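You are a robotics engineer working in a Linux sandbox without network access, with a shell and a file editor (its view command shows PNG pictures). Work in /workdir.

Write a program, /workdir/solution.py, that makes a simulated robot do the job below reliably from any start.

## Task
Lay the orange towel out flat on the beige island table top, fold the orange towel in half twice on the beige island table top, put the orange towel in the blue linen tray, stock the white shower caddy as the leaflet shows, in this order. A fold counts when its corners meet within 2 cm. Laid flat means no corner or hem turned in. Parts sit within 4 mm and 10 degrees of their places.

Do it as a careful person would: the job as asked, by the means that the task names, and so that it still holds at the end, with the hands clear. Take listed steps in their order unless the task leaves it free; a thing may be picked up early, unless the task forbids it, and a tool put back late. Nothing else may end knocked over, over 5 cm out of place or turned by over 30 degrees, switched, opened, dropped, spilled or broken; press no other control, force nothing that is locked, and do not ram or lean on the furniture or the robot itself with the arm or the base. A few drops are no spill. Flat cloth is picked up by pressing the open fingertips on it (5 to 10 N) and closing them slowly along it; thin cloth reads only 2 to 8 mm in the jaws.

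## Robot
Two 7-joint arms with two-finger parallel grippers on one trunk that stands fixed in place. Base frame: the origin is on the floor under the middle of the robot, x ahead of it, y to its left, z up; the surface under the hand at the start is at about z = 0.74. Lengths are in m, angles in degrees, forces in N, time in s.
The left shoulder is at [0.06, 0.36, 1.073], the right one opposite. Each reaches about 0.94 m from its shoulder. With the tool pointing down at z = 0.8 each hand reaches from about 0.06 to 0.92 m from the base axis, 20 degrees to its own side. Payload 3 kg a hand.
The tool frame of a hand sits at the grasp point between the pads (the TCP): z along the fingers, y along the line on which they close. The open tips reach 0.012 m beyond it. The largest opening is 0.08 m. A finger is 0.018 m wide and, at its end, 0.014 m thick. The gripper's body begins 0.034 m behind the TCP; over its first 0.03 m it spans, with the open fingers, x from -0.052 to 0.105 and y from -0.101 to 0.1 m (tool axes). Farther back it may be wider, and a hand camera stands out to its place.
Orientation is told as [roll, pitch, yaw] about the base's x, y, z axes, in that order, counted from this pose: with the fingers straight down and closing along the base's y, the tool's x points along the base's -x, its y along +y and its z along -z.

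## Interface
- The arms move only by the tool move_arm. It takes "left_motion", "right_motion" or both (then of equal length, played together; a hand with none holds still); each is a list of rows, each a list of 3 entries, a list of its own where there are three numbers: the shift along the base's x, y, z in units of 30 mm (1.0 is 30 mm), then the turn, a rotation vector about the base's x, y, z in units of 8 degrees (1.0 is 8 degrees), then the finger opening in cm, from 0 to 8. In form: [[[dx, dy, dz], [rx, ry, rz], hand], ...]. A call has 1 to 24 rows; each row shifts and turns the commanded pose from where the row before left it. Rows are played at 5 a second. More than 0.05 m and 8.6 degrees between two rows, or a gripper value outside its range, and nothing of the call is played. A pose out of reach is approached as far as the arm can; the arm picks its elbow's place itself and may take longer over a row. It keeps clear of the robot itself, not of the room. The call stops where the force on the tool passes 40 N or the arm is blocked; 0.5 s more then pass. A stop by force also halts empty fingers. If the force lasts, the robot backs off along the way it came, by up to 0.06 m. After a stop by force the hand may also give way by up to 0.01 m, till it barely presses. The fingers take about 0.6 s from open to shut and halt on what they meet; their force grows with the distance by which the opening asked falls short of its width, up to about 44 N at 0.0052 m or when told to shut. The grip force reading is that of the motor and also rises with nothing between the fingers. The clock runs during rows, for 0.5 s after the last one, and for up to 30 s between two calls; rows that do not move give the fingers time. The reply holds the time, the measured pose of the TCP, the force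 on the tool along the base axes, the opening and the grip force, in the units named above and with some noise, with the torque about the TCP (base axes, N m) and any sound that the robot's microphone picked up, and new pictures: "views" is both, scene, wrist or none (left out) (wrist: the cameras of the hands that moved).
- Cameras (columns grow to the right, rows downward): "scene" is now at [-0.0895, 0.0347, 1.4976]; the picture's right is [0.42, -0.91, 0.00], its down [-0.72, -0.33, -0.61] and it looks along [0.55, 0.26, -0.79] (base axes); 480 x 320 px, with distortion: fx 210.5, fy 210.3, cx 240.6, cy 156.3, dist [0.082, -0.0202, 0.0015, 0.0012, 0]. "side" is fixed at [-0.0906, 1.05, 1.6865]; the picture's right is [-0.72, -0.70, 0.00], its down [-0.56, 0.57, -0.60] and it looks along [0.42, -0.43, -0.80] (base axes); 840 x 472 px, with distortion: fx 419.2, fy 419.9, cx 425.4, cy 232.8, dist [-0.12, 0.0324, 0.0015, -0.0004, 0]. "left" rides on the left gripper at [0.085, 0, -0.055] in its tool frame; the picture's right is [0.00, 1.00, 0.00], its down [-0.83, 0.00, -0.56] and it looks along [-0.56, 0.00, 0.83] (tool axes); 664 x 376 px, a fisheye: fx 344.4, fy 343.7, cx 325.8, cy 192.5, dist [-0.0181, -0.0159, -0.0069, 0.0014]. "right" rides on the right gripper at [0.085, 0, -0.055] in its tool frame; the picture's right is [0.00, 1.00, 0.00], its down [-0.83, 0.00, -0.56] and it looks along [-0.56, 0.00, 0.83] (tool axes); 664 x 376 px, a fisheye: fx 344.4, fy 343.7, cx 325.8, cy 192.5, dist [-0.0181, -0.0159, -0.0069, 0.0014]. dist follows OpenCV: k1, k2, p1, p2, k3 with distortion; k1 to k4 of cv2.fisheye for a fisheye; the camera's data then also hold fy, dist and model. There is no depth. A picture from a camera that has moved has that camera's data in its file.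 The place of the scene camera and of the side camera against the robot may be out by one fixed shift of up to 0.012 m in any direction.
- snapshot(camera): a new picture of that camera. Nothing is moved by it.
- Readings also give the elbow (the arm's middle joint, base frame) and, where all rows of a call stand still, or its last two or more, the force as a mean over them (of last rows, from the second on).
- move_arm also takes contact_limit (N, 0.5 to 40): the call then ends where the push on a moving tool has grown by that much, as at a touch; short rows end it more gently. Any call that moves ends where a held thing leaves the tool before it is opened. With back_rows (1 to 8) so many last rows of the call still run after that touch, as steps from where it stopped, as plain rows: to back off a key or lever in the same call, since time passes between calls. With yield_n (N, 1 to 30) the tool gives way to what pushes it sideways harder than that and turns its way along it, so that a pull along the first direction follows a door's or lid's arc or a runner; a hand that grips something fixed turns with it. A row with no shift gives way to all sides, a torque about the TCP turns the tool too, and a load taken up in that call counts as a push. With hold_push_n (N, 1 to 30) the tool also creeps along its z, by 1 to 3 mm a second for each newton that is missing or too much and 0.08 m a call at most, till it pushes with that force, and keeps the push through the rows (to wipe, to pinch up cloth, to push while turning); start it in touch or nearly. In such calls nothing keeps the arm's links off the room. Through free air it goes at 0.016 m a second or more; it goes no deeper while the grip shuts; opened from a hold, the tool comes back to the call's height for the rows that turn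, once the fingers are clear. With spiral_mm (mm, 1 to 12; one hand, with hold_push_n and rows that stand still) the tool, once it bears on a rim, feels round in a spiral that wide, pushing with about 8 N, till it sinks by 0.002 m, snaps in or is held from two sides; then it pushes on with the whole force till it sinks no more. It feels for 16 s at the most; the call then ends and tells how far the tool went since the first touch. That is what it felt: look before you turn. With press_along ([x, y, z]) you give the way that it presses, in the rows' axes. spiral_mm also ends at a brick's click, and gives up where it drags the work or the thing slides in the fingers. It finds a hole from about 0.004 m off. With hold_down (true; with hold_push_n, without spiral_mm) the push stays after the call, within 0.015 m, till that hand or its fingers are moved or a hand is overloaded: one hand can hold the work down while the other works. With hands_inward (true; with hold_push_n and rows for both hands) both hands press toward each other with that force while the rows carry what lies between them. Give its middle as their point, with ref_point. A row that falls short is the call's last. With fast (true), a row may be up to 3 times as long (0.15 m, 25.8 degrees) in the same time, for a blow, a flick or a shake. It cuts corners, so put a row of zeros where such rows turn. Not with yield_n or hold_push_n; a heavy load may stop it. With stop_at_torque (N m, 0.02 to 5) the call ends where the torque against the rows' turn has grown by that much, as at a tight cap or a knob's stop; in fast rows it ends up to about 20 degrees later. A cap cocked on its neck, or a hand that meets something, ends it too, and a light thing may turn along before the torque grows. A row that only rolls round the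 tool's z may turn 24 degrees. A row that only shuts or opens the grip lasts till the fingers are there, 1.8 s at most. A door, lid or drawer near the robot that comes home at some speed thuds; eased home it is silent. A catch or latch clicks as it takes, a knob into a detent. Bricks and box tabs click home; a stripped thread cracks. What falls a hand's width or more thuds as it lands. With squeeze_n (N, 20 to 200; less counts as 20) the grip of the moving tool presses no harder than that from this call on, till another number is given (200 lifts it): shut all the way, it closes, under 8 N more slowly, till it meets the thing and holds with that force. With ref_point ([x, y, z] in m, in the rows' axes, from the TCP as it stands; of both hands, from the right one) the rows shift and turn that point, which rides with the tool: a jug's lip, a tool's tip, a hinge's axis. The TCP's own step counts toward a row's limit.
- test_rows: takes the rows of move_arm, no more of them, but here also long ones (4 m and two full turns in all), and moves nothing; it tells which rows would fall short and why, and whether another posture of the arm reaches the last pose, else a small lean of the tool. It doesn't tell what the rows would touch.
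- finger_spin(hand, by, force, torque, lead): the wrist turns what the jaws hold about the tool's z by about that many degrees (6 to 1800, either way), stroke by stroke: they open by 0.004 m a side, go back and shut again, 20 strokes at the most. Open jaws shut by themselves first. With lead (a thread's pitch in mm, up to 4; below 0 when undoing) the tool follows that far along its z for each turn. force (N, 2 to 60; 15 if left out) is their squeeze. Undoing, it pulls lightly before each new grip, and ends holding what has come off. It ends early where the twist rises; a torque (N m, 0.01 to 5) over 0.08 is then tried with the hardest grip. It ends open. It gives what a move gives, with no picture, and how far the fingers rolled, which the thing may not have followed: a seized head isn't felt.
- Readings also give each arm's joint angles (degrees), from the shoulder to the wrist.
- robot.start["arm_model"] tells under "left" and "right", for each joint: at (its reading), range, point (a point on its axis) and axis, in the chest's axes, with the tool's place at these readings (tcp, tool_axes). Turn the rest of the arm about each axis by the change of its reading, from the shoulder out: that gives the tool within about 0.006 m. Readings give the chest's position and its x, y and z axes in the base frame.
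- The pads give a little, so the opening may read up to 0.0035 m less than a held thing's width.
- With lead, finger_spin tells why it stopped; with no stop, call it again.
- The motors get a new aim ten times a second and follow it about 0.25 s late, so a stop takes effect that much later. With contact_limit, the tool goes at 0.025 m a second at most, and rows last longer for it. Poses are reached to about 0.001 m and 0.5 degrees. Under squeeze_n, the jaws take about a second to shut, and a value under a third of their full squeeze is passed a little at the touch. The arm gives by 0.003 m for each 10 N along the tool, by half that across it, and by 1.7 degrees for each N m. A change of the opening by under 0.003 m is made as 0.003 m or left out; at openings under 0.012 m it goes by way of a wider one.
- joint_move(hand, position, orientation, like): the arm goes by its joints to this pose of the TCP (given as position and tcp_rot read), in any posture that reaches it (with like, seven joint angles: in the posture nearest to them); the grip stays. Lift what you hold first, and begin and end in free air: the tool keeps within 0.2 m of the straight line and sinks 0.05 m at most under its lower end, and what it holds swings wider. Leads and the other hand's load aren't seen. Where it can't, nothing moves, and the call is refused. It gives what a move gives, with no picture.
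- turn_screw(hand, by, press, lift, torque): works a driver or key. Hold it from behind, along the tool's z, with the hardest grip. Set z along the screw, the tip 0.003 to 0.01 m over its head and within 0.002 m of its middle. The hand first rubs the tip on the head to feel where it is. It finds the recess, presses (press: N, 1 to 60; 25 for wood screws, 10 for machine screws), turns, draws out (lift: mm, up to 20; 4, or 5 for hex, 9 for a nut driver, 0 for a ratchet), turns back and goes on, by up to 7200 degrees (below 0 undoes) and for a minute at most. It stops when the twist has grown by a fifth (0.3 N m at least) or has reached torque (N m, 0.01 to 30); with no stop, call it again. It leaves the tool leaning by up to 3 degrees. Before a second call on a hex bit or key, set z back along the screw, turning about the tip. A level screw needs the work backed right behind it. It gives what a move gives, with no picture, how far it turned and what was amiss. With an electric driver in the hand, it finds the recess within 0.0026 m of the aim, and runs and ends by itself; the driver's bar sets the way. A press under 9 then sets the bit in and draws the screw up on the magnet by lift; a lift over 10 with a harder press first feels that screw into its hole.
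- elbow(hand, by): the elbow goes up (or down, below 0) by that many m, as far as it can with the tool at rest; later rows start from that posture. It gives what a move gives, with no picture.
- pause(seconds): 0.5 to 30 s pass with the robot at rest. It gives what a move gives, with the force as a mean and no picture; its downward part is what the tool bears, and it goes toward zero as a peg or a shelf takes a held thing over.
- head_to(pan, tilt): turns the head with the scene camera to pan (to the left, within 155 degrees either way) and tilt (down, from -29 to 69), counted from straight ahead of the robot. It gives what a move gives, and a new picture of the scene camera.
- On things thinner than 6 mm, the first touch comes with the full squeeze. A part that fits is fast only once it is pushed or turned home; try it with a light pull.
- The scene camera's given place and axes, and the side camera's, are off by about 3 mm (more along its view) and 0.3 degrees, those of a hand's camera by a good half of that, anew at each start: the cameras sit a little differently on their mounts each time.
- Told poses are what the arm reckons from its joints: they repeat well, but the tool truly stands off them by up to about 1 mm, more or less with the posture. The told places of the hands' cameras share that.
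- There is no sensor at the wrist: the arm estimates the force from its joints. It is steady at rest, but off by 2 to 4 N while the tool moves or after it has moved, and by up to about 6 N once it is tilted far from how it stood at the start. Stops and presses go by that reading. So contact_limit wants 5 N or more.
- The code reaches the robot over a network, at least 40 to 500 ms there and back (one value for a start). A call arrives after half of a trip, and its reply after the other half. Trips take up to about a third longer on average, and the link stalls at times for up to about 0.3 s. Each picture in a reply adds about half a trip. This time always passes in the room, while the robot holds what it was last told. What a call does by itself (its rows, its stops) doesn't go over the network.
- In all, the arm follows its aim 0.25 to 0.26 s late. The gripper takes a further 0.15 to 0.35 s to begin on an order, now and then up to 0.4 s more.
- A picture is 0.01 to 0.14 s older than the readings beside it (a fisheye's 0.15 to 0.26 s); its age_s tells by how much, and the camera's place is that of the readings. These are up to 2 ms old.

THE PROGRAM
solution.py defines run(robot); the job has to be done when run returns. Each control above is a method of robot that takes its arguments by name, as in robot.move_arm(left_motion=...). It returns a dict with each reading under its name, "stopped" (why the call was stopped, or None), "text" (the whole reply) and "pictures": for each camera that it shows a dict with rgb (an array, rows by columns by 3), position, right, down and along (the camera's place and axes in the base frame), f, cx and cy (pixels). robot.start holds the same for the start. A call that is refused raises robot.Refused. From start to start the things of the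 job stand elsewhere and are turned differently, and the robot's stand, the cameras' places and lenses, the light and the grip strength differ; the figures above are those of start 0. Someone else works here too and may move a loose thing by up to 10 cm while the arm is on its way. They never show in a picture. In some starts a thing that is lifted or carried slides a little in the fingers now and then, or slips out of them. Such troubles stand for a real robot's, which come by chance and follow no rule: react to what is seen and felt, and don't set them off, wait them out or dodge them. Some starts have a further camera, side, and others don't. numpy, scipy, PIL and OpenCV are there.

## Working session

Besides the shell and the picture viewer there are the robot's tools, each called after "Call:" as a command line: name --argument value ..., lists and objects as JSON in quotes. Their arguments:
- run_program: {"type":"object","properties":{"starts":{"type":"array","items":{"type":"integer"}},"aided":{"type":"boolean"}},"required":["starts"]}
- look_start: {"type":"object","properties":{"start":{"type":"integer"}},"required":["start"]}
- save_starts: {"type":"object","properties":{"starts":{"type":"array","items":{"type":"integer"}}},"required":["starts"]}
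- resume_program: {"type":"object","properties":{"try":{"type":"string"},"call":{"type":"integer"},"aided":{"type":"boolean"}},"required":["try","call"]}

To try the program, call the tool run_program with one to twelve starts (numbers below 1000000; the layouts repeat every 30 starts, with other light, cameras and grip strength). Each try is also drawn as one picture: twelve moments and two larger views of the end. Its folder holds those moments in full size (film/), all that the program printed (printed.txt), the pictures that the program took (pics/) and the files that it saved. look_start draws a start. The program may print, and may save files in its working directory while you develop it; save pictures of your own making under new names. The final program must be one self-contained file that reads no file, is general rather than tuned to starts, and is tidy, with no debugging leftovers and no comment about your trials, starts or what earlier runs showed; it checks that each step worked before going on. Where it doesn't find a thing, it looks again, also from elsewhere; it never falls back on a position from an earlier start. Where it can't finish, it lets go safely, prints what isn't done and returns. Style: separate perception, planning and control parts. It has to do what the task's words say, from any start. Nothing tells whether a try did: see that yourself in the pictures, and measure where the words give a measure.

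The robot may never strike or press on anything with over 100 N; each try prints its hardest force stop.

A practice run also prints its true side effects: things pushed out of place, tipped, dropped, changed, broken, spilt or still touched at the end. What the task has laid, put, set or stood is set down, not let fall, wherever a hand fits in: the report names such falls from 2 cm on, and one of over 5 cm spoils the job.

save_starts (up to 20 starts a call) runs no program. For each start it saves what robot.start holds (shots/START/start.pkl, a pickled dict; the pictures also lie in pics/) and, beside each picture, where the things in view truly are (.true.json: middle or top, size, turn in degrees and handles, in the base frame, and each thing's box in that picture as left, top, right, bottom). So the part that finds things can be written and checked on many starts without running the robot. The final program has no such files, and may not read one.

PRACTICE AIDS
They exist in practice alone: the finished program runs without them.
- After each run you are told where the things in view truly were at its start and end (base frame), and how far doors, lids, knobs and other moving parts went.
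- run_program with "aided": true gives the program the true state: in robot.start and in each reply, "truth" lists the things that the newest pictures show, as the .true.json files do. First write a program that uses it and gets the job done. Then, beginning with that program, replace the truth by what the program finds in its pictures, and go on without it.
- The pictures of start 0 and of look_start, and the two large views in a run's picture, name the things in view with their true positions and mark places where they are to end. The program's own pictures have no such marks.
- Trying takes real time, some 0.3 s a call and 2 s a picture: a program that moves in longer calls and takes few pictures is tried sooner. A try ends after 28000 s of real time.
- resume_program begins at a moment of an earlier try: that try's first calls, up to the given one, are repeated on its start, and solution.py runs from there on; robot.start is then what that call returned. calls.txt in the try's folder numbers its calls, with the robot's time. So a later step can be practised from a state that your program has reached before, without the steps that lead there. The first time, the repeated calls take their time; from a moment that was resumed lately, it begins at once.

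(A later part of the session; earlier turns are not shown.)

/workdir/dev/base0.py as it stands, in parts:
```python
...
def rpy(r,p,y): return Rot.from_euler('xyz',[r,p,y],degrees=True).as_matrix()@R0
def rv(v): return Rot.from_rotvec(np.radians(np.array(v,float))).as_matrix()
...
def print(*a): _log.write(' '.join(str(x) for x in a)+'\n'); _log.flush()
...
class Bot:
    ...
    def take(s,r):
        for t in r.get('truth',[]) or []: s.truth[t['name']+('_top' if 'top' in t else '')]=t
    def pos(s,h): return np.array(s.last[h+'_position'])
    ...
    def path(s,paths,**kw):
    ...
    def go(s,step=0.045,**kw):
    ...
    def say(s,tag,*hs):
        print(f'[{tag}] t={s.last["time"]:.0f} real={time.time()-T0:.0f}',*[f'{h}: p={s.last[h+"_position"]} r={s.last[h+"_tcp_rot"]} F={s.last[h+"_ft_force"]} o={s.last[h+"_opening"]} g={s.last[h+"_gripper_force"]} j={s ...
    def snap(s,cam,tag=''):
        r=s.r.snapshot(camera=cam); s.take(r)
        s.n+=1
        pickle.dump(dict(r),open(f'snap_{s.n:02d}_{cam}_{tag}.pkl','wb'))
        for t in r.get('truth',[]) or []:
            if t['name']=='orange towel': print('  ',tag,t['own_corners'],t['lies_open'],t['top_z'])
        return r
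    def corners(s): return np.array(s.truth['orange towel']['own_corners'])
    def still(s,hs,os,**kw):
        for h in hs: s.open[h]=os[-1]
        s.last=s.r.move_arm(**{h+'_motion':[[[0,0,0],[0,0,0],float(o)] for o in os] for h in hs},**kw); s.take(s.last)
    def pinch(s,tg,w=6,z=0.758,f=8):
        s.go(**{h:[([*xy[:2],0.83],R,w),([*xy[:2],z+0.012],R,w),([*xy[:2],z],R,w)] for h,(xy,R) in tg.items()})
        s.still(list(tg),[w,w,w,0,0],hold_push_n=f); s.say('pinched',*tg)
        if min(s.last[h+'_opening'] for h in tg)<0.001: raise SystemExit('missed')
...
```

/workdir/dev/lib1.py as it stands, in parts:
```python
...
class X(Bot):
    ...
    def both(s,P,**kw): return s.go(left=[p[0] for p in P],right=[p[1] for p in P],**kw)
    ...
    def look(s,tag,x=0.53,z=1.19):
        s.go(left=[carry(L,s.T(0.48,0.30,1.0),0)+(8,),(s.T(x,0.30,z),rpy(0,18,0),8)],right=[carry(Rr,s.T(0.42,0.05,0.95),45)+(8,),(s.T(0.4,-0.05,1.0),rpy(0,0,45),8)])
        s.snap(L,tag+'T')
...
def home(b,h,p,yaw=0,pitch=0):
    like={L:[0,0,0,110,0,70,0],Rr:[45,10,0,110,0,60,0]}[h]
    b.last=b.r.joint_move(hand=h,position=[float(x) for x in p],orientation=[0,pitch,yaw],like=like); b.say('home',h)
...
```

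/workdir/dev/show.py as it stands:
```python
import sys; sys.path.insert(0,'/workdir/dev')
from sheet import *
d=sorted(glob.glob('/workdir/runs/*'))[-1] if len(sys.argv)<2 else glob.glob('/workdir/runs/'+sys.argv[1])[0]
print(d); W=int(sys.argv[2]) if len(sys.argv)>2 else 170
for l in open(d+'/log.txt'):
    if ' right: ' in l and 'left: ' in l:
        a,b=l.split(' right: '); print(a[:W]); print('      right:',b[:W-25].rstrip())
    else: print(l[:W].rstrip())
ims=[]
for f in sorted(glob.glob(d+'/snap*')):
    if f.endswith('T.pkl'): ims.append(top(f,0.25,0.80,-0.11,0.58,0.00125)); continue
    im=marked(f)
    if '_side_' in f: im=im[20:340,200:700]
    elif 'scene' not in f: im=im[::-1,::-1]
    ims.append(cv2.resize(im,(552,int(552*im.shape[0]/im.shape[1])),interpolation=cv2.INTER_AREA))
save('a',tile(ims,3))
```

```bash
cd /workdir; cat runs/019_start0/log.txt runs/019_start22/log.txt | cut -c1-360
```

```text
off [0. 0. 0.]
[side] t=4 real=6 left: p=[0.4908, 0.195, 1.0] r=[0.0, -7.9, -89.9] F=[1.0, 0.1, -0.2] o=0.0801 g=0.2 j=[18.8, -10.4, 0.2, 142.5, 10.4, 45.8, -78.0] right: p=[0.4905, 0.005, 1.0001] r=[0.1, -7.9, 89.9] F=[1.9, -0.7, -0.8] o=0.0801 g=0.1 j=[31.8, 5.3, 7.2, 124.4, 7.8, 45.7, -56.1]
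-1 0.175 0 1 left hand would fall short: row 6 (row 6: the arm would meet the other arm; short by 0.008 m and 2.0 degrees; another posture of the arm reaches the last pose) right hand would fall short: row 7 (row 7: the arm would meet the other arm; short by 0.036 m and 0.0 degrees; another posture of the arm reaches the last pose)
-1 0.175 0 -1 every row is in reach
-1 0.175 12 1 every row is in reach
-1 0.175 12 -1 every row is in reach
-1 0.2 0 1 every row is in reach
-1 0.2 0 -1 every row is in reach
-1 0.2 12 1 every row is in reach
-1 0.2 12 -1 every row is in reach
1 0.175 0 1 left hand would fall short: row 6, 7 (row 6: the arm would meet the other arm; short by 0.024 m and 7.0 degrees; another posture of the arm reaches the last pose) right hand would fall short: row 7 (row 7: the arm would meet the other arm; short by 0.056 m and 0.0 degrees; another posture of the arm reaches the last pose)
1 0.175 0 -1 left hand would fall short: row 4, 5 (row 4: the arm would meet the other arm; short by 0.007 m and 4.0 degrees; no clear posture reaches the last pose from here; it does with the tool turned by [21.0, -21.0, 0.0] degrees about the base axes)
1 0.175 12 1 every row is in reach
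1 0.175 12 -1 every row is in reach
1 0.2 0 1 left hand would fall short: row 5, 6, 7 (row 5: the arm would meet the other arm; short by 0.046 m and 14.0 degrees; another posture of the arm reaches the last pose)
1 0.2 0 -1 every row is in reach
1 0.2 12 1 every row is in reach
1 0.2 12 -1 every row is in reach
[turned] t=17 real=36 left: p=[0.5855, -0.0003, 0.9998] r=[-0.1, -11.9, -179.8] F=[0.0, 0.3, 0.1] o=0.0801 g=0.0 j=[25.7, 25.2, 8.2, 92.9, 3.1, 72.1, -147.5] right: p=[0.395, -0.0001, 1.0006] r=[0.2, -12.0, 0.1] F=[0.4, 0.2, -0.5] o=0.0801 g=0.0 j=[25.9, -8.1, 22.9, 140.9, -9.2, 38.8, 55.5]
[0.2431, 0.2591, 1.3238] [0.0741, -0.318, 1.3969]
   t [[0.516, 0.32, 0.742], [0.643, 0.255, 0.752], [0.636, 0.3, 0.773], [0.398, 0.368, 0.743]] 0.24 0.806
   t [[0.516, 0.32, 0.742], [0.643, 0.255, 0.752], [0.636, 0.3, 0.773], [0.398, 0.368, 0.743]] 0.24 0.806
off [ 0.15 -0.35  0.  ]
[side] t=4 real=6 left: p=[0.6203, -0.0551, 1.0003] r=[0.0, -8.0, -89.9] F=[0.0, 1.5, 0.7] o=0.0799 g=0.0 j=[21.0, 28.2, 16.9, 92.4, -1.7, 55.7, -53.3] right: p=[0.6208, -0.2452, 0.9999] r=[0.0, -7.7, 89.9] F=[-0.4, -2.2, 0.0] o=0.0799 g=0.0 j=[2.7, 8.1, 7.2, 119.9, 8.5, 51.1, -85.3]
1 0.175 0 1 left hand would fall short: row 3, 4, 5, 6, 7 (row 3: the arm would meet the other arm; short by 0.02 m and 5.0 degrees; no clear posture reaches the last pose from here; it does with the tool turned by [0.0, -15.0, 0.0] degrees about the base axes) right hand would fall short: row 7 (row 7: the arm would meet the other arm; sho
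1 0.175 0 -1 left hand would fall short: row 5, 7 (row 5: the arm would meet the other arm; short by 0.039 m and 16.0 degrees; no clear posture reaches the last pose from here) right hand would fall short: row 5 (row 5: the arm would meet the other arm; short by 0.011 m and 12.0 degrees; another posture of the arm reaches the last pose)
1 0.175 12 1 left hand would fall short: row 6 (row 6: the arm is stretched; short by 0.039 m and 10.0 degrees; no clear posture reaches the last pose from here; it does with the tool turned by [-15.0, 0.0, -3.0] degrees about the base axes)
1 0.175 12 -1 left hand would fall short: row 7 (row 7: the arm is stretched; short by 0.032 m and 0.0 degrees; no clear posture reaches the last pose from here; it does with the tool turned by [-21.0, -21.0, -4.0] degrees about the base axes)
1 0.2 0 1 left hand would fall short: row 4, 5, 6, 7 (row 4: the arm would meet the other arm; short by 0.023 m and 6.0 degrees; no clear posture reaches the last pose from here; it does with the tool turned by [0.0, -15.0, 0.0] degrees about the base axes) right hand would fall short: row 7 (row 7: the arm would meet the other arm; short
1 0.2 0 -1 left hand would fall short: row 3, 4, 7 (row 3: the arm would meet the other arm; short by 0.018 m and 7.0 degrees; no clear posture reaches the last pose from here)
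1 0.2 12 1 left hand would fall short: row 6 (row 6: the arm is stretched; short by 0.033 m and 8.0 degrees; another posture of the arm reaches the last pose)
1 0.2 12 -1 left hand would fall short: row 7 (row 7: the arm is stretched; short by 0.024 m and 0.0 degrees; no clear posture reaches the last pose from here; it does with the tool turned by [-29.0, 0.0, -6.0] degrees about the base axes)
short left 0.026 [ 0.517  -0.2662  0.9991] [52.9, 40.1, 3.3, 73.0, -10.7, 57.1, 37.8]
short left 0.084 [ 0.5175 -0.2669  0.9998] [52.9, 40.3, 3.2, 72.7, -10.6, 57.2, 38.0]
short right 0.006 [ 0.695  -0.3442  0.9996] [-47.3, 45.0, 65.0, 89.6, -35.8, 82.9, -147.3]
[turned] t=14 real=31 left: p=[0.5175, -0.2669, 0.9998] r=[0.2, -12.3, -22.2] F=[0.3, 1.3, 1.0] o=0.0799 g=0.1 j=[52.9, 40.3, 3.2, 72.7, -10.6, 57.2, 38.0] right: p=[0.695, -0.3442, 0.9996] r=[0.3, -11.8, 170.1] F=[-0.3, -0.2, 0.2] o=0.0799 g=0.0 j=[-47.3, 45.0, 65.0, 89.6, -35.8, 82.9, -147.3]
[0.2169, 0.144, 1.261] [0.2832, -0.4921, 1.272]
   t [[0.666, -0.03, 0.742], [0.793, -0.095, 0.752], [0.786, -0.05, 0.773], [0.548, 0.018, 0.743]] 0.24 0.806
   t [[0.666, -0.03, 0.742], [0.793, -0.095, 0.752], [0.786, -0.05, 0.773], [0.548, 0.018, 0.743]] 0.24 0.806
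```

```bash
cd /workdir; cat >> dev/lib1.py <<'EOF'
def duo(c,a,g,ll=0,lr=None,roll=0):
    lr=ll if lr is None else lr; c=np.array(c,float)
    d=np.array([np.cos(np.radians(a)),np.sin(np.radians(a)),0]); n=np.cross([0,0,1],d)
    return (c+d*g/2,rv(d*roll)@rv(n*ll)@rpy(0,0,a-180)),(c-d*g/2,rv(d*roll)@rv(-n*lr)@rpy(0,0,a))
EOF
cat > dev/e17.py <<'EOF'
def run(robot):
    b=X(robot); print('off [0 0]')
    home(b,L,[0.5,0.4,1.05])
    my=0.262; g=0.178
    D=lambda x,z,t=0: duo([x,my,z],90,g,4,4,-t)
    def rep(tag,cam='side'):
        r=robot.snapshot(camera=cam); b.take(r); b.n+=1; pickle.dump(dict(r),open(f'snap_{b.n:02d}_{cam}_{tag}.pkl','wb'))
        c=b.corners()[[1,2,3,0]]; print(f'{tag:8s} x',c[:,0],'rel',np.round((c[:,0]-c[0,0])*1000),'y',np.round((c[:,1]-c[0,1])*1000),'z',np.round((c[:,2]-0.74)*1000),'top',b.truth['orange towel']['top_z'])
    P=D(0.446,0.92); b.both([P])
    b.pinch({L:(P[0][0],P[0][1]),Rr:(P[1][0],P[1][1])},w=6.5,z=0.763,f=10)
    b.both([D(0.446,0.85),D(0.446,0.93),D(0.61,0.93,45)],step=0.03); b.still([L,Rr],[0]*2); b.say('hang',L,Rr); rep('hang')
    b.both([D(0.61,0.895,45),D(0.565,0.865,45),D(0.525,0.83,45)],step=0.02); rep('mid')
    b.both([D(0.50,0.795,25),D(0.485,0.775,15)],step=0.02); b.say('laid',L,Rr); rep('laid')
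    b.still([L,Rr],[3]); b.both([tuple((w[0],w[1],3) for w in D(0.475,0.83,10))]); 
    c=b.corners(); x=c[:,0].max()+0.035
    b.both([tuple((w[0],w[1],0) for w in D(x,0.84))]); rep('free'); c=b.corners(); x=c[:,0].max()+0.014
    b.both([D(x+0.012,0.78),D(x+0.012,0.7535)],step=0.02)
    x1=c[:,0].min()+0.014+0.003
    for xx in (x1+0.01,x1,x1-0.01):
        b.both([D(xx,0.7535)],step=0.004); rep('p%d'%(xx*1000))
    b.both([D(x1+0.02,0.755),D(x1+0.02,0.85)],step=0.02); rep('back')
    b.look('f2',0.5,1.05)
EOF
cat dev/base0.py dev/lib1.py dev/e17.py > solution.py
```

```text
(no output)
```

Call:
resume_program --try "runs/011_start9" --call 93 --aided true

```text
start 9: the program ran to its end; ended at 286 s after 26 calls; force stops 1, the hardest at 40 N; side effects: none; picture: runs/020_start9/film.png
truly, at the start (base frame, m): orange towel middle [0.525, 0.354, 0.763], its own corners [[0.516, 0.32, 0.742], [0.643, 0.255, 0.752], [0.636, 0.3, 0.773], [0.398, 0.368, 0.743]], 24% lying open; beige island table top top [0.674, 0.485, 0.74], turned -90.0 degrees; blue linen tray top [0.49, 0.015, 0.744], turned -90.0 degrees; green shampoo bottle middle [0.402, 0.56, 0.797], turned -127.0 degrees; blue shower gel bottle middle [0.458, 0.748, 0.797], turned -146.0 degrees; orange lotion bottle middle [0.524, 0.557, 0.797], turned 98.0 degrees; purple deodorant bottle middle [0.43, 0.685, 0.787], turned 18.0 degrees; pink soap bar middle [0.367, 0.8, 0.773], turned -93.0 degrees; yellow nail brush middle [0.379, 0.633, 0.773], turned -162.0 degrees; blue linen tray middle [0.49, 0.015, 0.757], turned -90.0 degrees; shower stock board middle [0.475, 0.685, 0.745], turned -90.0 degrees; white shower caddy middle [0.561, 0.7, 0.767], turned -90.0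 degrees
truly, at the end (base frame, m): orange towel middle [0.5, 0.264, 0.752], its own corners [[0.564, 0.372, 0.76], [0.536, 0.394, 0.743], [0.574, 0.377, 0.743], [0.576, 0.357, 0.754]], 28% lying open; beige island table top top [0.674, 0.485, 0.74], turned -90.0 degrees; blue linen tray top [0.491, 0.008, 0.744], turned -90.0 degrees; green shampoo bottle middle [0.402, 0.56, 0.797], turned -127.0 degrees; blue shower gel bottle middle [0.458, 0.748, 0.797], turned -146.0 degrees; orange lotion bottle middle [0.524, 0.557, 0.797], turned 98.0 degrees; purple deodorant bottle middle [0.43, 0.685, 0.787], turned 18.0 degrees; pink soap bar middle [0.367, 0.8, 0.773], turned -93.0 degrees; yellow nail brush middle [0.379, 0.633, 0.773], turned -162.0 degrees; blue linen tray middle [0.491, 0.008, 0.757], turned -90.0 degrees
```

```bash
cd /workdir; python dev/show.py '020*' 190; tail -3 runs/020_start9/calls.txt
```

```text
/workdir/runs/020_start9
off [0 0]
[home] t=236 real=9 left: p=[0.5003, 0.4003, 1.0492] r=[0.0, 0.1, -0.1] F=[0.3, -1.1, -0.6] o=0.0801 g=0.0 j=[-11.3, -16.7, 5.9, 140.1, 2.0, 56.6, -6.9]
[pinched] t=246 real=36 left: p=[0.4462, 0.3498, 0.7594] r=[0.5, -3.9, -90.6] F=[-0.7, -2.0, 10.2] o=0.0105 g=36.2 j=[0.7, 20.1, 4.4, 154.5, 26.7, 5.2, -112.3]
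      right: p=[0.4466, 0.1756, 0.7591] r=[-0.4, -4.4, 90.2] F=[1.3, 1.9, 11.3] o=0.0084 g=27.8 j=[38.8, 46.7, 15.5, 101.6, -17.3, 30.3, -26.2]
short right 0.007 [0.6086 0.1712 0.9232] [54.4, 38.4, -10.6, 94.2, -61.4, 25.6, 8.6]
[hang] t=254 real=67 left: p=[0.6093, 0.3514, 0.926] r=[44.5, -3.1, -92.8] F=[-0.6, -3.5, 0.7] o=0.0088 g=29.4 j=[-81.9, 42.0, 74.1, 135.4, -127.7, 21.1, 3.1]
      right: p=[0.6083, 0.1712, 0.9225] r=[-44.7, -2.6, 92.3] F=[0.9, 1.3, -1.2] o=0.0066 g=20.7 j=[54.4, 38.4, -10.6, 94.2, -61.5, 25.5, 8.7]
hang     x [0.596 0.621 0.643 0.644] rel [ 0. 25. 47. 48.] y [  0.  -9. -32. -18.] z [65. 43. 43. 65.] top 0.933
mid      x [0.562 0.63  0.639 0.623] rel [ 0. 68. 77. 61.] y [  0.  -4. -27. -13.] z [ 3.  3. 12. 17.] top 0.838
[laid] t=260 real=98 left: p=[0.4854, 0.3511, 0.7751] r=[15.5, -4.0, -90.9] F=[0.7, -2.6, 2.4] o=0.0088 g=30.4 j=[-69.5, 41.0, 52.1, 144.4, -104.4, 20.9, -15.9]
      right: p=[0.4851, 0.1734, 0.7767] r=[-15.2, -4.2, 91.1] F=[0.4, -0.4, 2.2] o=0.0066 g=21.0 j=[40.6, 45.2, 11.1, 101.7, -40.2, 25.2, -7.6]
laid     x [0.574 0.615 0.621 0.603] rel [ 0. 41. 47. 29.] y [  0. -15. -36. -22.] z [ 3.  3. 14. 20.] top 0.783
free     x [0.574 0.616 0.622 0.605] rel [ 0. 42. 48. 31.] y [  0. -15. -36. -22.] z [ 3.  3. 15. 20.] top 0.773
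stopped stopped in row 6 (left hand): the force on the tool passed its limit at 40 N (the readings are from after the stop); the commanded pose is now the measured one
p601     x [0.555 0.585 0.583 0.582] rel [ 0. 30. 28. 27.] y [  0. -17. -35. -22.] z [ 3.  3. 14. 24.] top 0.773
p591     x [0.545 0.575 0.574 0.572] rel [ 0. 30. 29. 27.] y [  0. -16. -34. -21.] z [ 3.  3. 14. 24.] top 0.773
p581     x [0.536 0.565 0.564 0.562] rel [ 0. 29. 28. 26.] y [  0. -17. -35. -22.] z [ 3.  3. 14. 24.] top 0.773
back     x [0.536 0.574 0.576 0.564] rel [ 0. 38. 40. 28.] y [  0. -17. -37. -22.] z [ 3.  3. 14. 20.] top 0.773
   f2T [[0.564, 0.372, 0.76], [0.536, 0.394, 0.743], [0.574, 0.377, 0.743], [0.576, 0.357, 0.754]] 0.28 0.773
117 280.5 s snapshot
118 284.7 s move_arm
119 285.2 s snapshot
```

View /workdir/tmp/a.png

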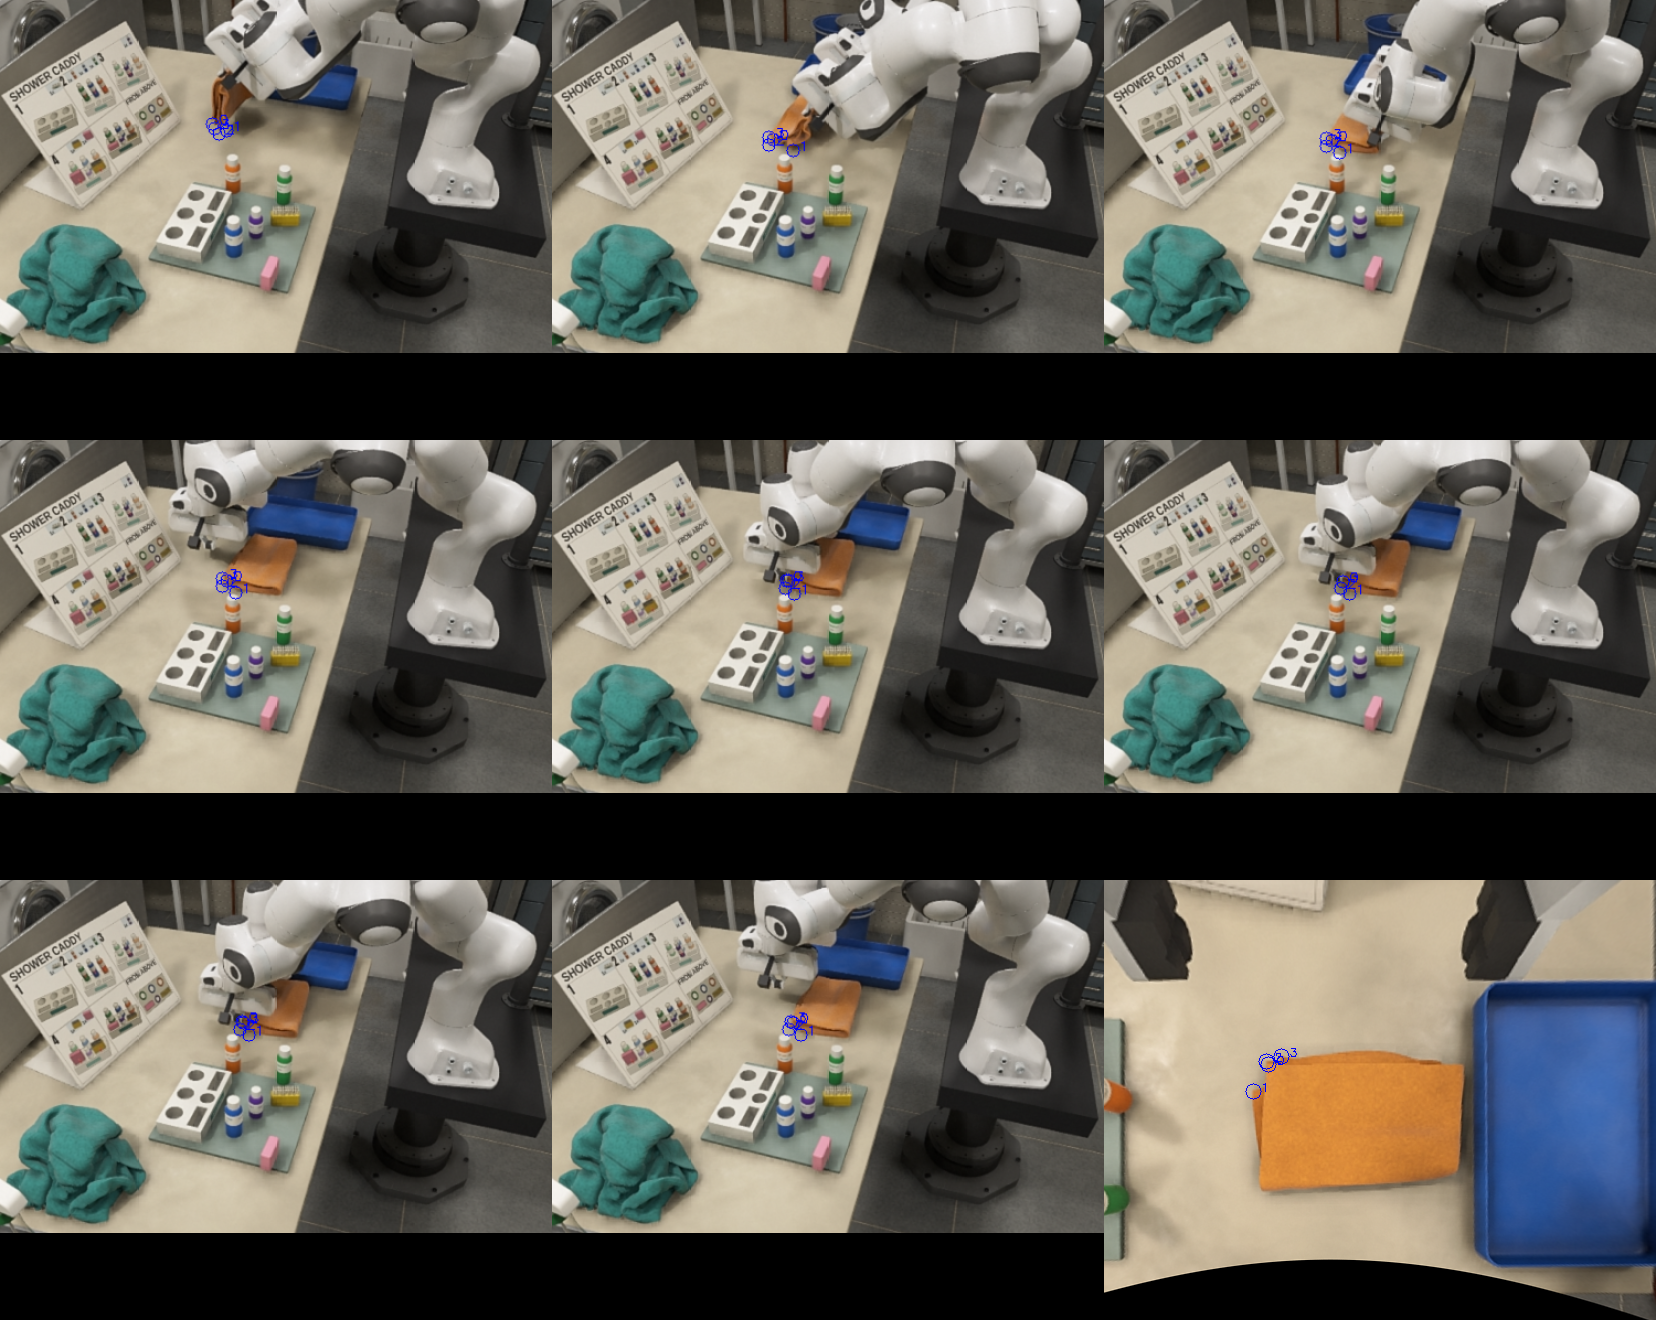

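```bash
cd /workdir; cat dev/e10.py; python dev/show.py '013*' 130
```

```text
def run(robot):
    b=X(robot); print('off [0 0]')
    home(b,L,[0.5,0.4,1.05])
    c=np.array([[0.595, 0.381, 0.749], [0.298, 0.382, 0.755], [0.297, 0.371, 0.743], [0.595, 0.369, 0.744]])
    x0,x1=0.297,0.595
    pr=np.array([x0+0.025,0.147+0.025]); pl=np.array([x0+0.025,0.37-0.022])
    b.go(left=carry(L,[0.38,0.37,0.92],-65),right=carry(Rr,[0.35,0.13,0.92],65))
    b.pinch({L:(pl,pinchpose(L,pl,-65)),Rr:(pr,pinchpose(Rr,pr,65))},w=5.5,z=0.763,f=10)
    def pair(x,z,p=0,yw=90): return ([x,pl[1],z],rv([0,p,0])@rpy(0,0,-yw)),([x,pr[1],z],rv([0,p,0])@rpy(0,0,yw))
    b.both([pair(0.35,0.83,15,70),pair(0.40,0.885,15,70),pair(0.46,0.90,15,70)],step=0.025); b.snap('side','mid')
    b.both([pair(0.52,0.875,15,70),pair(0.57,0.82,15,70),pair(0.588,0.785,15,70)],step=0.025); b.say('laid',L,Rr); b.snap('side','laid'); b.snap(L,'laid')
    b.still([L,Rr],[4]); b.snap(L,'open')
    b.go(**{h:[(b.pos(h)+[0.02,0,0.04],None,4),(b.pos(h)+[0.0,0,0.12],None,4)] for h in (L,Rr)})
    b.look('f2',0.48,1.05)
    b.go(left=([0.45,0.45,1.05],rpy(0,0,0)),right=([0.45,0.15,0.95],rpy(0,0,90)))
    p=np.array([0.468,0.262])
    b.pinch({Rr:(p,pinchpose(Rr,p,90))},w=7.5,z=0.772,f=12)
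    b.go(right=[([0.50,0.262,0.86],rpy(0,0,90)),([0.52,0.24,0.96],rpy(0,0,90))],step=0.03); b.snap('side','up2')
    b.go(right=[([0.49,0.075,0.96],rpy(0,0,180))],step=0.03); b.still([Rr],[0]*2); b.snap('side','over')
    R=rpy(0,0,180)
    b.go(right=[([0.49,0.075,0.925],R),([0.49,0.03,0.86],R),([0.49,-0.025,0.80],R),([0.49,-0.045,0.782],R)],step=0.025)
    b.say('laid',Rr); b.snap('side','laid2'); b.release([Rr],5)
    b.go(right=[([0.47,0.0,1.0],rpy(0,0,90)),([0.47,0.03,1.05],rpy(0,20,0),8)]); b.snap(Rr,'trayT')
/workdir/runs/013_start9
off [0 0]
[home] t=236 real=12 left: p=[0.5, 0.4, 1.0496] r=[-0.1, 0.0, 0.0] F=[0.3, -0.8, -0.4] o=0.0801 g=0.0 j=[-10.2, -16.8, 4.8, 140.2,
[pinched] t=245 real=33 left: p=[0.3217, 0.3492, 0.7604] r=[-0.1, 19.6, -64.9] F=[-1.9, -4.4, 12.1] o=0.007 g=26.8 j=[-11.5, 12.6,
      right: p=[0.3225, 0.1742, 0.7582] r=[-0.1, -0.9, 65.0] F=[1.4, 2.5, 12.0] o=0.0063 g=24.1 j=[49.3, 39.3, 13.5, 1
short right 0.006 [0.4595 0.1701 0.8946] [29.5, 40.0, 25.7, 89.9, -5.5, 63.2, -15.9]
   mid [[0.571, 0.385, 0.749], [0.439, 0.362, 0.895], [0.442, 0.36, 0.874], [0.572, 0.374, 0.744]] 0.24 0.904
[laid] t=251 real=54 left: p=[0.5879, 0.3471, 0.7858] r=[-13.7, 5.1, -70.6] F=[-0.9, -1.2, -0.2] o=0.0059 g=23.0 j=[-17.0, 32.7, 1
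      right: p=[0.5878, 0.1717, 0.7854] r=[14.2, 5.2, 70.3] F=[2.0, 1.3, -0.6] o=0.0046 g=36.9 j=[33.0, 70.4, 19.9, 49
   laid [[0.571, 0.385, 0.749], [0.568, 0.361, 0.782], [0.57, 0.359, 0.762], [0.572, 0.374, 0.743]] 0.24 0.795
   laid [[0.571, 0.385, 0.749], [0.568, 0.361, 0.782], [0.57, 0.359, 0.762], [0.572, 0.374, 0.743]] 0.24 0.795
   open [[0.57, 0.385, 0.749], [0.608, 0.357, 0.808], [0.578, 0.358, 0.784], [0.571, 0.375, 0.743]] 0.26 0.808
   f2T [[0.571, 0.384, 0.748], [0.667, 0.337, 0.743], [0.641, 0.306, 0.75], [0.572, 0.373, 0.743]] 0.3 0.804
[pinched] t=269 real=101 right: p=[0.4697, 0.2641, 0.7631] r=[-0.3, -0.5, 89.7] F=[2.6, 0.0, 11.8] o=0.0088 g=35.7 j=[44.2, 61.5,
short right 0.009 [0.5178 0.2376 0.9512] [39.0, 47.1, 20.9, 67.9, -16.2, 68.5, -30.5]
   up2 [[0.484, 0.273, 0.788], [0.555, 0.261, 0.75], [0.575, 0.27, 0.807], [0.48, 0.268, 0.794]] 0.12 0.962
   over [[0.452, 0.048, 0.793], [0.468, 0.133, 0.757], [0.477, 0.143, 0.815], [0.454, 0.039, 0.801]] 0.13 0.97
[laid] t=281 real=159 right: p=[0.4902, -0.045, 0.7835] r=[-0.2, 0.2, 179.9] F=[0.5, 0.2, 2.5] o=0.0073 g=30.4 j=[5.0, 32.3, 27.8,
   laid2 [[0.449, 0.042, 0.747], [0.451, 0.138, 0.776], [0.476, 0.1, 0.777], [0.454, 0.022, 0.747]] 0.23 0.796
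   trayT [[0.447, 0.061, 0.747], [0.45, 0.127, 0.796], [0.476, 0.106, 0.77], [0.452, 0.041, 0.747]] 0.23 0.8
```

View /workdir/tmp/a.png

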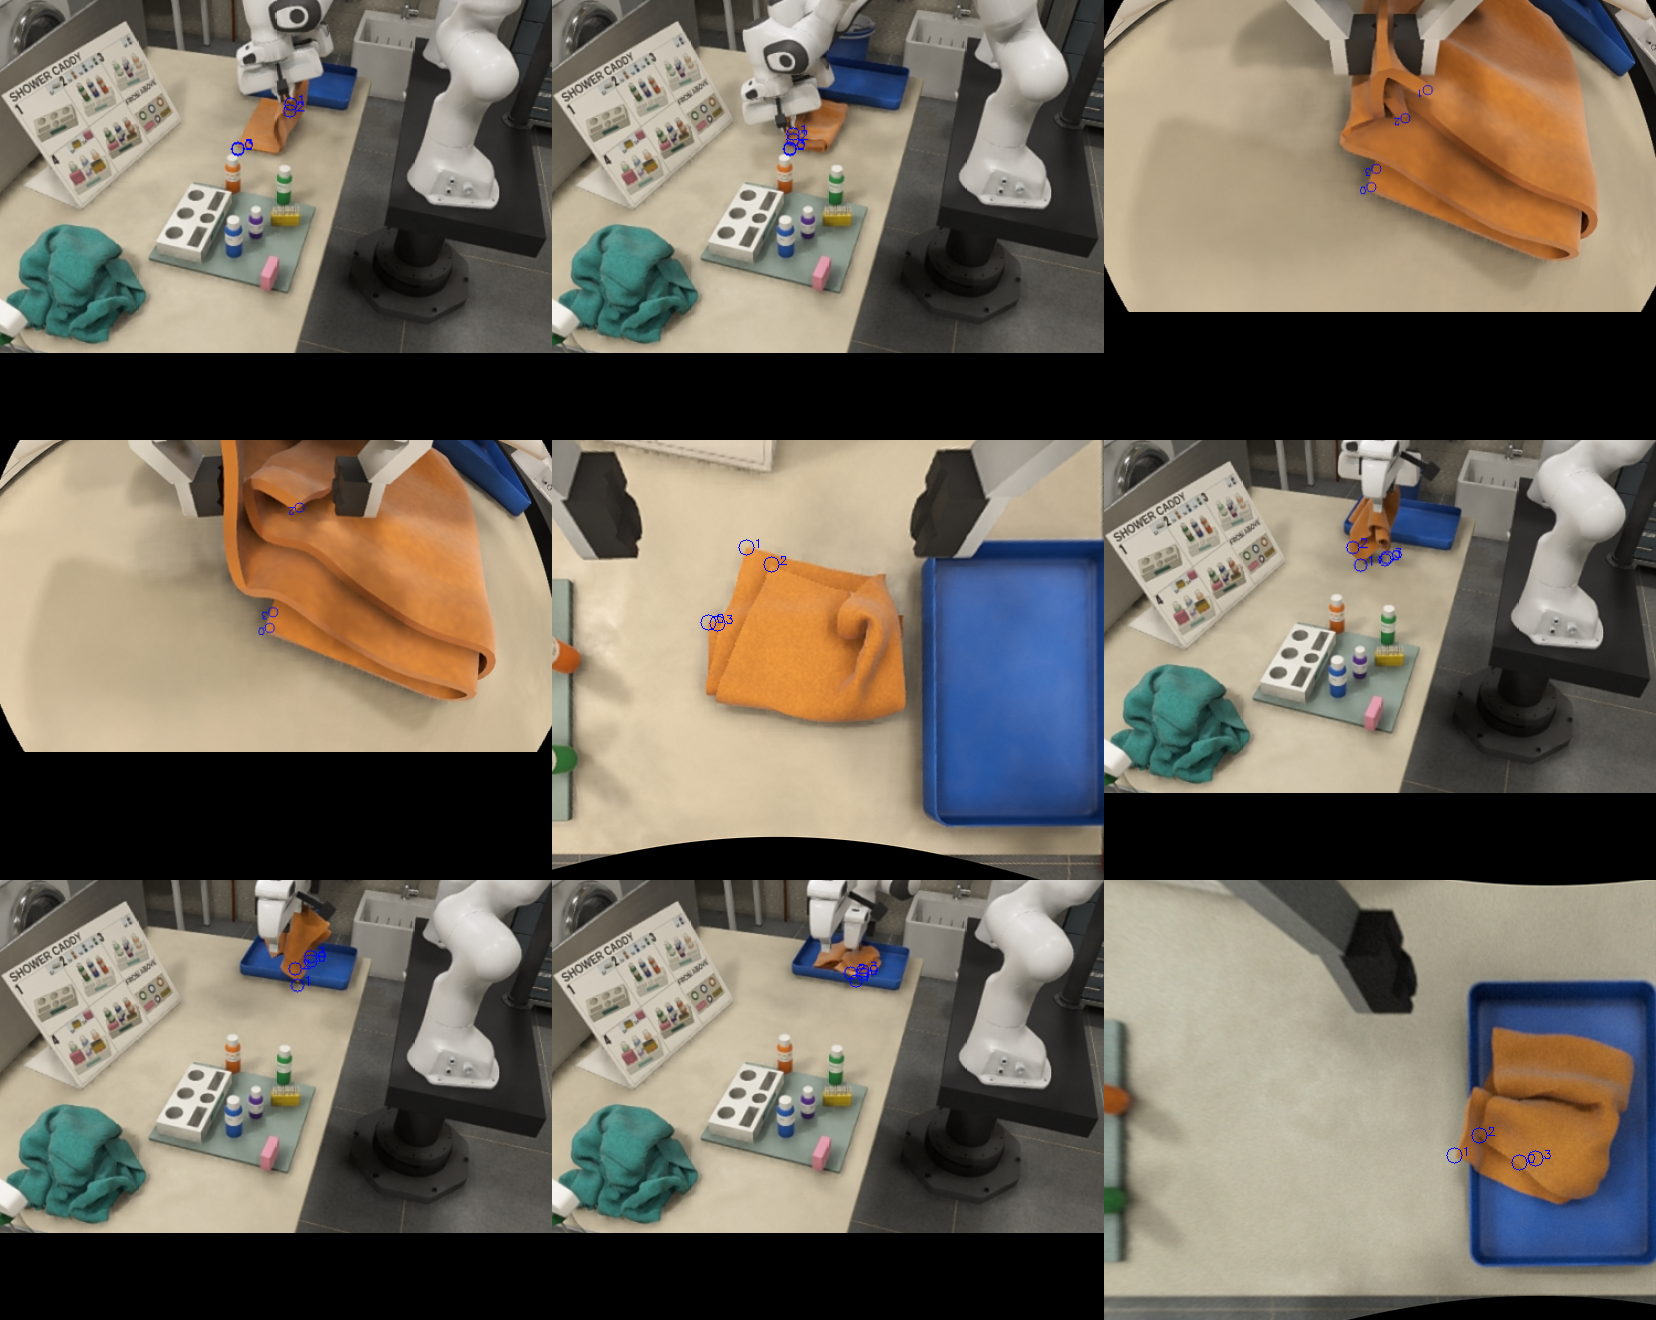

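```bash
cd /workdir; cat >> dev/lib1.py <<'EOF'
def report(b,tag,order=(1,2,3,0),cam='side',keep=False):
    r=b.r.snapshot(camera=cam); b.take(r)
    if keep: b.n+=1; pickle.dump(dict(r),open(f'snap_{b.n:02d}_{cam}_{tag}.pkl','wb'))
    c=b.corners()[list(order)]; print(f'{tag:8s} L1',c[0,:2],'dx',np.round((c[:,0]-c[0,0])*1000),'dy',np.round((c[:,1]-c[0,1])*1000),'z',np.round((c[:,2]-0.74)*1000),'top',b.truth['orange towel']['top_z'])
EOF
cat > dev/e18.py <<'EOF'
def run(robot):
    b=X(robot); print('off [0 0]')
    home(b,L,[0.5,0.4,1.05])
    my=0.262; g=0.178
    D=lambda x,z,t=0: duo([x,my,z],90,g,3,3,-t)
    rep=lambda t,**k: report(b,t,**k)
    P=D(0.446,0.92); b.both([P])
    b.pinch({L:(P[0][0],P[0][1]),Rr:(P[1][0],P[1][1])},w=7.5,z=0.763,f=10)
    b.both([D(0.446,0.85),D(0.446,0.93),D(0.62,0.93)],step=0.03); b.still([L,Rr],[0]*2); rep('hang'); b.snap(L,'hang')
    b.both([D(0.62,0.905),D(0.57,0.875),D(0.52,0.835),D(0.47,0.79),D(0.44,0.772)],step=0.025); rep('laid'); b.snap(L,'laid')
    b.still([L,Rr],[3]); b.both([tuple((w[0],w[1],3) for w in D(0.44,0.84))]); rep('free')
    b.go(right=([0.42,0.05,0.95],rpy(0,0,45)),left=([0.52,0.35,0.86],rpy(0,0,-90),0)); b.snap(L,'free')
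    R=rpy(0,0,-90)
    for f in (2,6,15):
        c=b.corners(); x=c[0,0]-0.035; y=c[:,1].mean()-0.035
        b.go(left=[([x,y,0.80],R),([x,y,0.779],R)])
        b.still([L],[0]*4,hold_push_n=f); b.say('press',L); rep('pressed')
        for k in range(2):
            p=b.pos(L); b.path({L:[(p+[-0.004*i,0,0],R) for i in range(1,5)]},hold_push_n=f); rep('f%d'%f)
        b.go(left=(b.pos(L)+[0,0,0.06],R)); rep('lifted'); b.snap(L,'f%d'%f)
    c=b.corners(); x=c[0,0]-0.07
    P=D(x,0.9); b.go(left=P[0]); b.go(right=P[1])
    b.pinch({L:(P[0][0],P[0][1]),Rr:(P[1][0],P[1][1])},w=8,z=0.775,f=20); b.snap(L,'pinch4')
    b.both([D(x,0.86)],step=0.02); b.say('up',L,Rr); rep('up'); b.snap(L,'up4')
EOF
cat dev/base0.py dev/lib1.py dev/e18.py > solution.py
```

```text
(no output)
```

Call:
resume_program --try "runs/011_start9" --call 93 --aided true

```text
start 9: the program ran to its end; ended at 314 s after 54 calls; force stops 0; side effects: sc towel is still touched; picture: runs/021_start9/film.png
truly, at the start (base frame, m): orange towel middle [0.525, 0.354, 0.763], its own corners [[0.516, 0.32, 0.742], [0.643, 0.255, 0.752], [0.636, 0.3, 0.773], [0.398, 0.368, 0.743]], 24% lying open; beige island table top top [0.674, 0.485, 0.74], turned -90.0 degrees; blue linen tray top [0.49, 0.015, 0.744], turned -90.0 degrees; green shampoo bottle middle [0.402, 0.56, 0.797], turned -127.0 degrees; blue shower gel bottle middle [0.458, 0.748, 0.797], turned -146.0 degrees; orange lotion bottle middle [0.524, 0.557, 0.797], turned 98.0 degrees; purple deodorant bottle middle [0.43, 0.685, 0.787], turned 18.0 degrees; pink soap bar middle [0.367, 0.8, 0.773], turned -93.0 degrees; yellow nail brush middle [0.379, 0.633, 0.773], turned -162.0 degrees; blue linen tray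 middle [0.49, 0.015, 0.757], turned -90.0 degrees; shower stock board middle [0.475, 0.685, 0.745], turned -90.0 degrees; white shower caddy middle [0.561, 0.7, 0.767], turned -90.0 degrees
truly, at the end (base frame, m): orange towel middle [0.396, 0.264, 0.816], its own corners [[0.403, 0.404, 0.813], [0.374, 0.38, 0.823], [0.391, 0.378, 0.769], [0.408, 0.389, 0.803]], 14% lying open; beige island table top top [0.674, 0.485, 0.74], turned -90.0 degrees; blue linen tray top [0.491, 0.008, 0.744], turned -90.0 degrees; green shampoo bottle middle [0.402, 0.56, 0.797], turned -127.0 degrees; blue shower gel bottle middle [0.458, 0.748, 0.797], turned -146.0 degrees; orange lotion bottle middle [0.524, 0.557, 0.797], turned 98.0 degrees; purple deodorant bottle middle [0.43, 0.685, 0.787], turned 18.0 degrees; pink soap bar middle [0.367, 0.8, 0.773], turned -93.0 degrees; yellow nail brush middle [0.379, 0.633, 0.773], turned -162.0 degrees; blue linen tray middle [0.491, 0.008, 0.757], turned -90.0 degrees; shower stock board middle [0.475, 0.685, 0.745], turned -90.0 degrees; white shower caddy middle [0.561, 0.7, 0.767], turned -90.0 degrees
```

```bash
cd /workdir; python dev/show.py '021*' 130 | grep -v "^   [a-zA-Z0-9]* \[\["
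```

```text
/workdir/runs/021_start9
off [0 0]
[home] t=236 real=11 left: p=[0.5003, 0.4003, 1.0492] r=[0.0, 0.1, -0.1] F=[0.3, -1.1, -0.6] o=0.0801 g=0.0 j=[-11.3, -16.7, 5.9,
[pinched] t=249 real=56 left: p=[0.4472, 0.3505, 0.7593] r=[0.1, -2.8, -89.7] F=[0.9, 0.3, 10.2] o=0.0091 g=15.0 j=[1.6, 20.1, 2.8
      right: p=[0.4463, 0.1759, 0.7588] r=[-0.3, -3.4, 89.8] F=[0.0, 1.6, 10.9] o=0.0101 g=36.4 j=[39.1, 46.9, 15.4, 1
short right 0.006 [0.6184 0.1718 0.9245] [32.0, 51.0, 17.8, 65.1, -12.8, 64.1, -41.5]
hang     L1 [0.586 0.377] dx [ 0. 19. 48. 51.] dy [  0. -20. -14.   3.] z [68. 30. 57. 64.] top 0.947
laid     L1 [0.508 0.381] dx [ 0. 62. 43. 46.] dy [  0. -22.  -9.   3.] z [ 3.  3. 10. 13.] top 0.794
free     L1 [0.514 0.38 ] dx [ 0. 62. 43. 46.] dy [  0. -23. -10.   2.] z [ 3.  3. 10. 13.] top 0.778
[press] t=269 real=123 left: p=[0.5252, 0.3374, 0.7753] r=[-0.2, 0.2, -90.0] F=[-0.5, 1.3, -1.5] o=0.0 g=27.8 j=[4.8, 22.9, -1.7,
pressed  L1 [0.514 0.38 ] dx [ 0. 62. 43. 46.] dy [  0. -23. -10.   2.] z [ 3.  3. 10. 13.] top 0.778
f2       L1 [0.502 0.38 ] dx [ 0. 63. 43. 45.] dy [  0. -20.  -9.   3.] z [ 3.  3. 11. 16.] top 0.776
f2       L1 [0.486 0.38 ] dx [ 0. 62. 43. 45.] dy [  0. -19.  -9.   3.] z [ 3.  3. 12. 17.] top 0.776
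lifted   L1 [0.484 0.382] dx [ 0. 64. 44. 45.] dy [  0. -16.  -6.   7.] z [ 3.  3. 10. 13.] top 0.776
[press] t=280 real=159 left: p=[0.4944, 0.3437, 0.7712] r=[-0.1, 0.2, -90.0] F=[-0.8, -0.6, 0.7] o=0.0 g=27.8 j=[3.2, 21.0, -0.8,
pressed  L1 [0.484 0.382] dx [ 0. 64. 44. 45.] dy [  0. -16.  -6.   7.] z [ 3.  3. 10. 14.] top 0.776
f6       L1 [0.469 0.381] dx [ 0. 64. 43. 44.] dy [  0. -15.  -5.   7.] z [ 3.  3. 11. 17.] top 0.775
f6       L1 [0.452 0.381] dx [ 0. 64. 44. 44.] dy [  0. -14.  -5.   7.] z [ 3.  3. 12. 19.] top 0.775
lifted   L1 [0.449 0.383] dx [ 0. 65. 44. 44.] dy [ 0. -8.  0. 12.] z [ 3.  3. 10. 13.] top 0.775
[press] t=291 real=191 left: p=[0.4587, 0.349, 0.7655] r=[0.3, 0.0, -89.8] F=[-0.4, 1.1, 4.7] o=0.0 g=28.2 j=[1.4, 19.4, 0.1, 153.
pressed  L1 [0.449 0.383] dx [ 0. 66. 45. 44.] dy [ 0. -8. -1. 12.] z [ 3.  3. 10. 17.] top 0.775
f15      L1 [0.437 0.383] dx [ 0. 65. 44. 44.] dy [ 0. -9. -1. 11.] z [ 2.  3.  9. 16.] top 0.775
f15      L1 [0.42  0.383] dx [ 0. 66. 45. 44.] dy [ 0. -9. -1. 11.] z [ 2.  3.  9. 17.] top 0.775
short left 0.007 [0.426  0.3488 0.8169] [1.8, 5.4, -0.2, 161.3, -0.8, 13.8, -87.1]
lifted   L1 [0.416 0.384] dx [ 0. 66. 44. 42.] dy [ 0.  0.  5. 18.] z [ 3.  3.  9. 12.] top 0.775
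[pinched] t=310 real=252 left: p=[0.3899, 0.3503, 0.7632] r=[0.7, -3.1, -89.9] F=[1.7, -0.6, 20.4] o=0.0168 g=35.3 j=[-3.6, 16.5, 
      right: p=[0.3904, 0.176, 0.7627] r=[-1.0, -3.0, 90.0] F=[0.4, -2.8, 21.1] o=0.0088 g=29.3 j=[42.4, 42.6, 15.3, 1
short left 0.008 [0.3861 0.3503 0.8522] [8.4, -8.0, -7.1, 169.2, 6.7, 19.3, -95.0]
short right 0.012 [0.3853 0.1711 0.848 ] [37.2, 32.0, 21.5, 112.2, -14.3, 36.9, -23.2]
[up] t=313 real=266 left: p=[0.3861, 0.3503, 0.8522] r=[-0.5, -3.2, -90.0] F=[-1.7, -1.9, -1.2] o=0.0157 g=30.6 j=[8.4, -8.0, -7.1
      right: p=[0.3853, 0.1711, 0.848] r=[1.3, -2.8, 90.1] F=[0.8, 1.9, -0.4] o=0.0084 g=28.1 j=[37.2, 32.0, 21.5, 112
up       L1 [0.374 0.38 ] dx [ 0. 16. 33. 29.] dy [ 0. -2.  9. 24.] z [83. 29. 63. 73.] top 0.874
```

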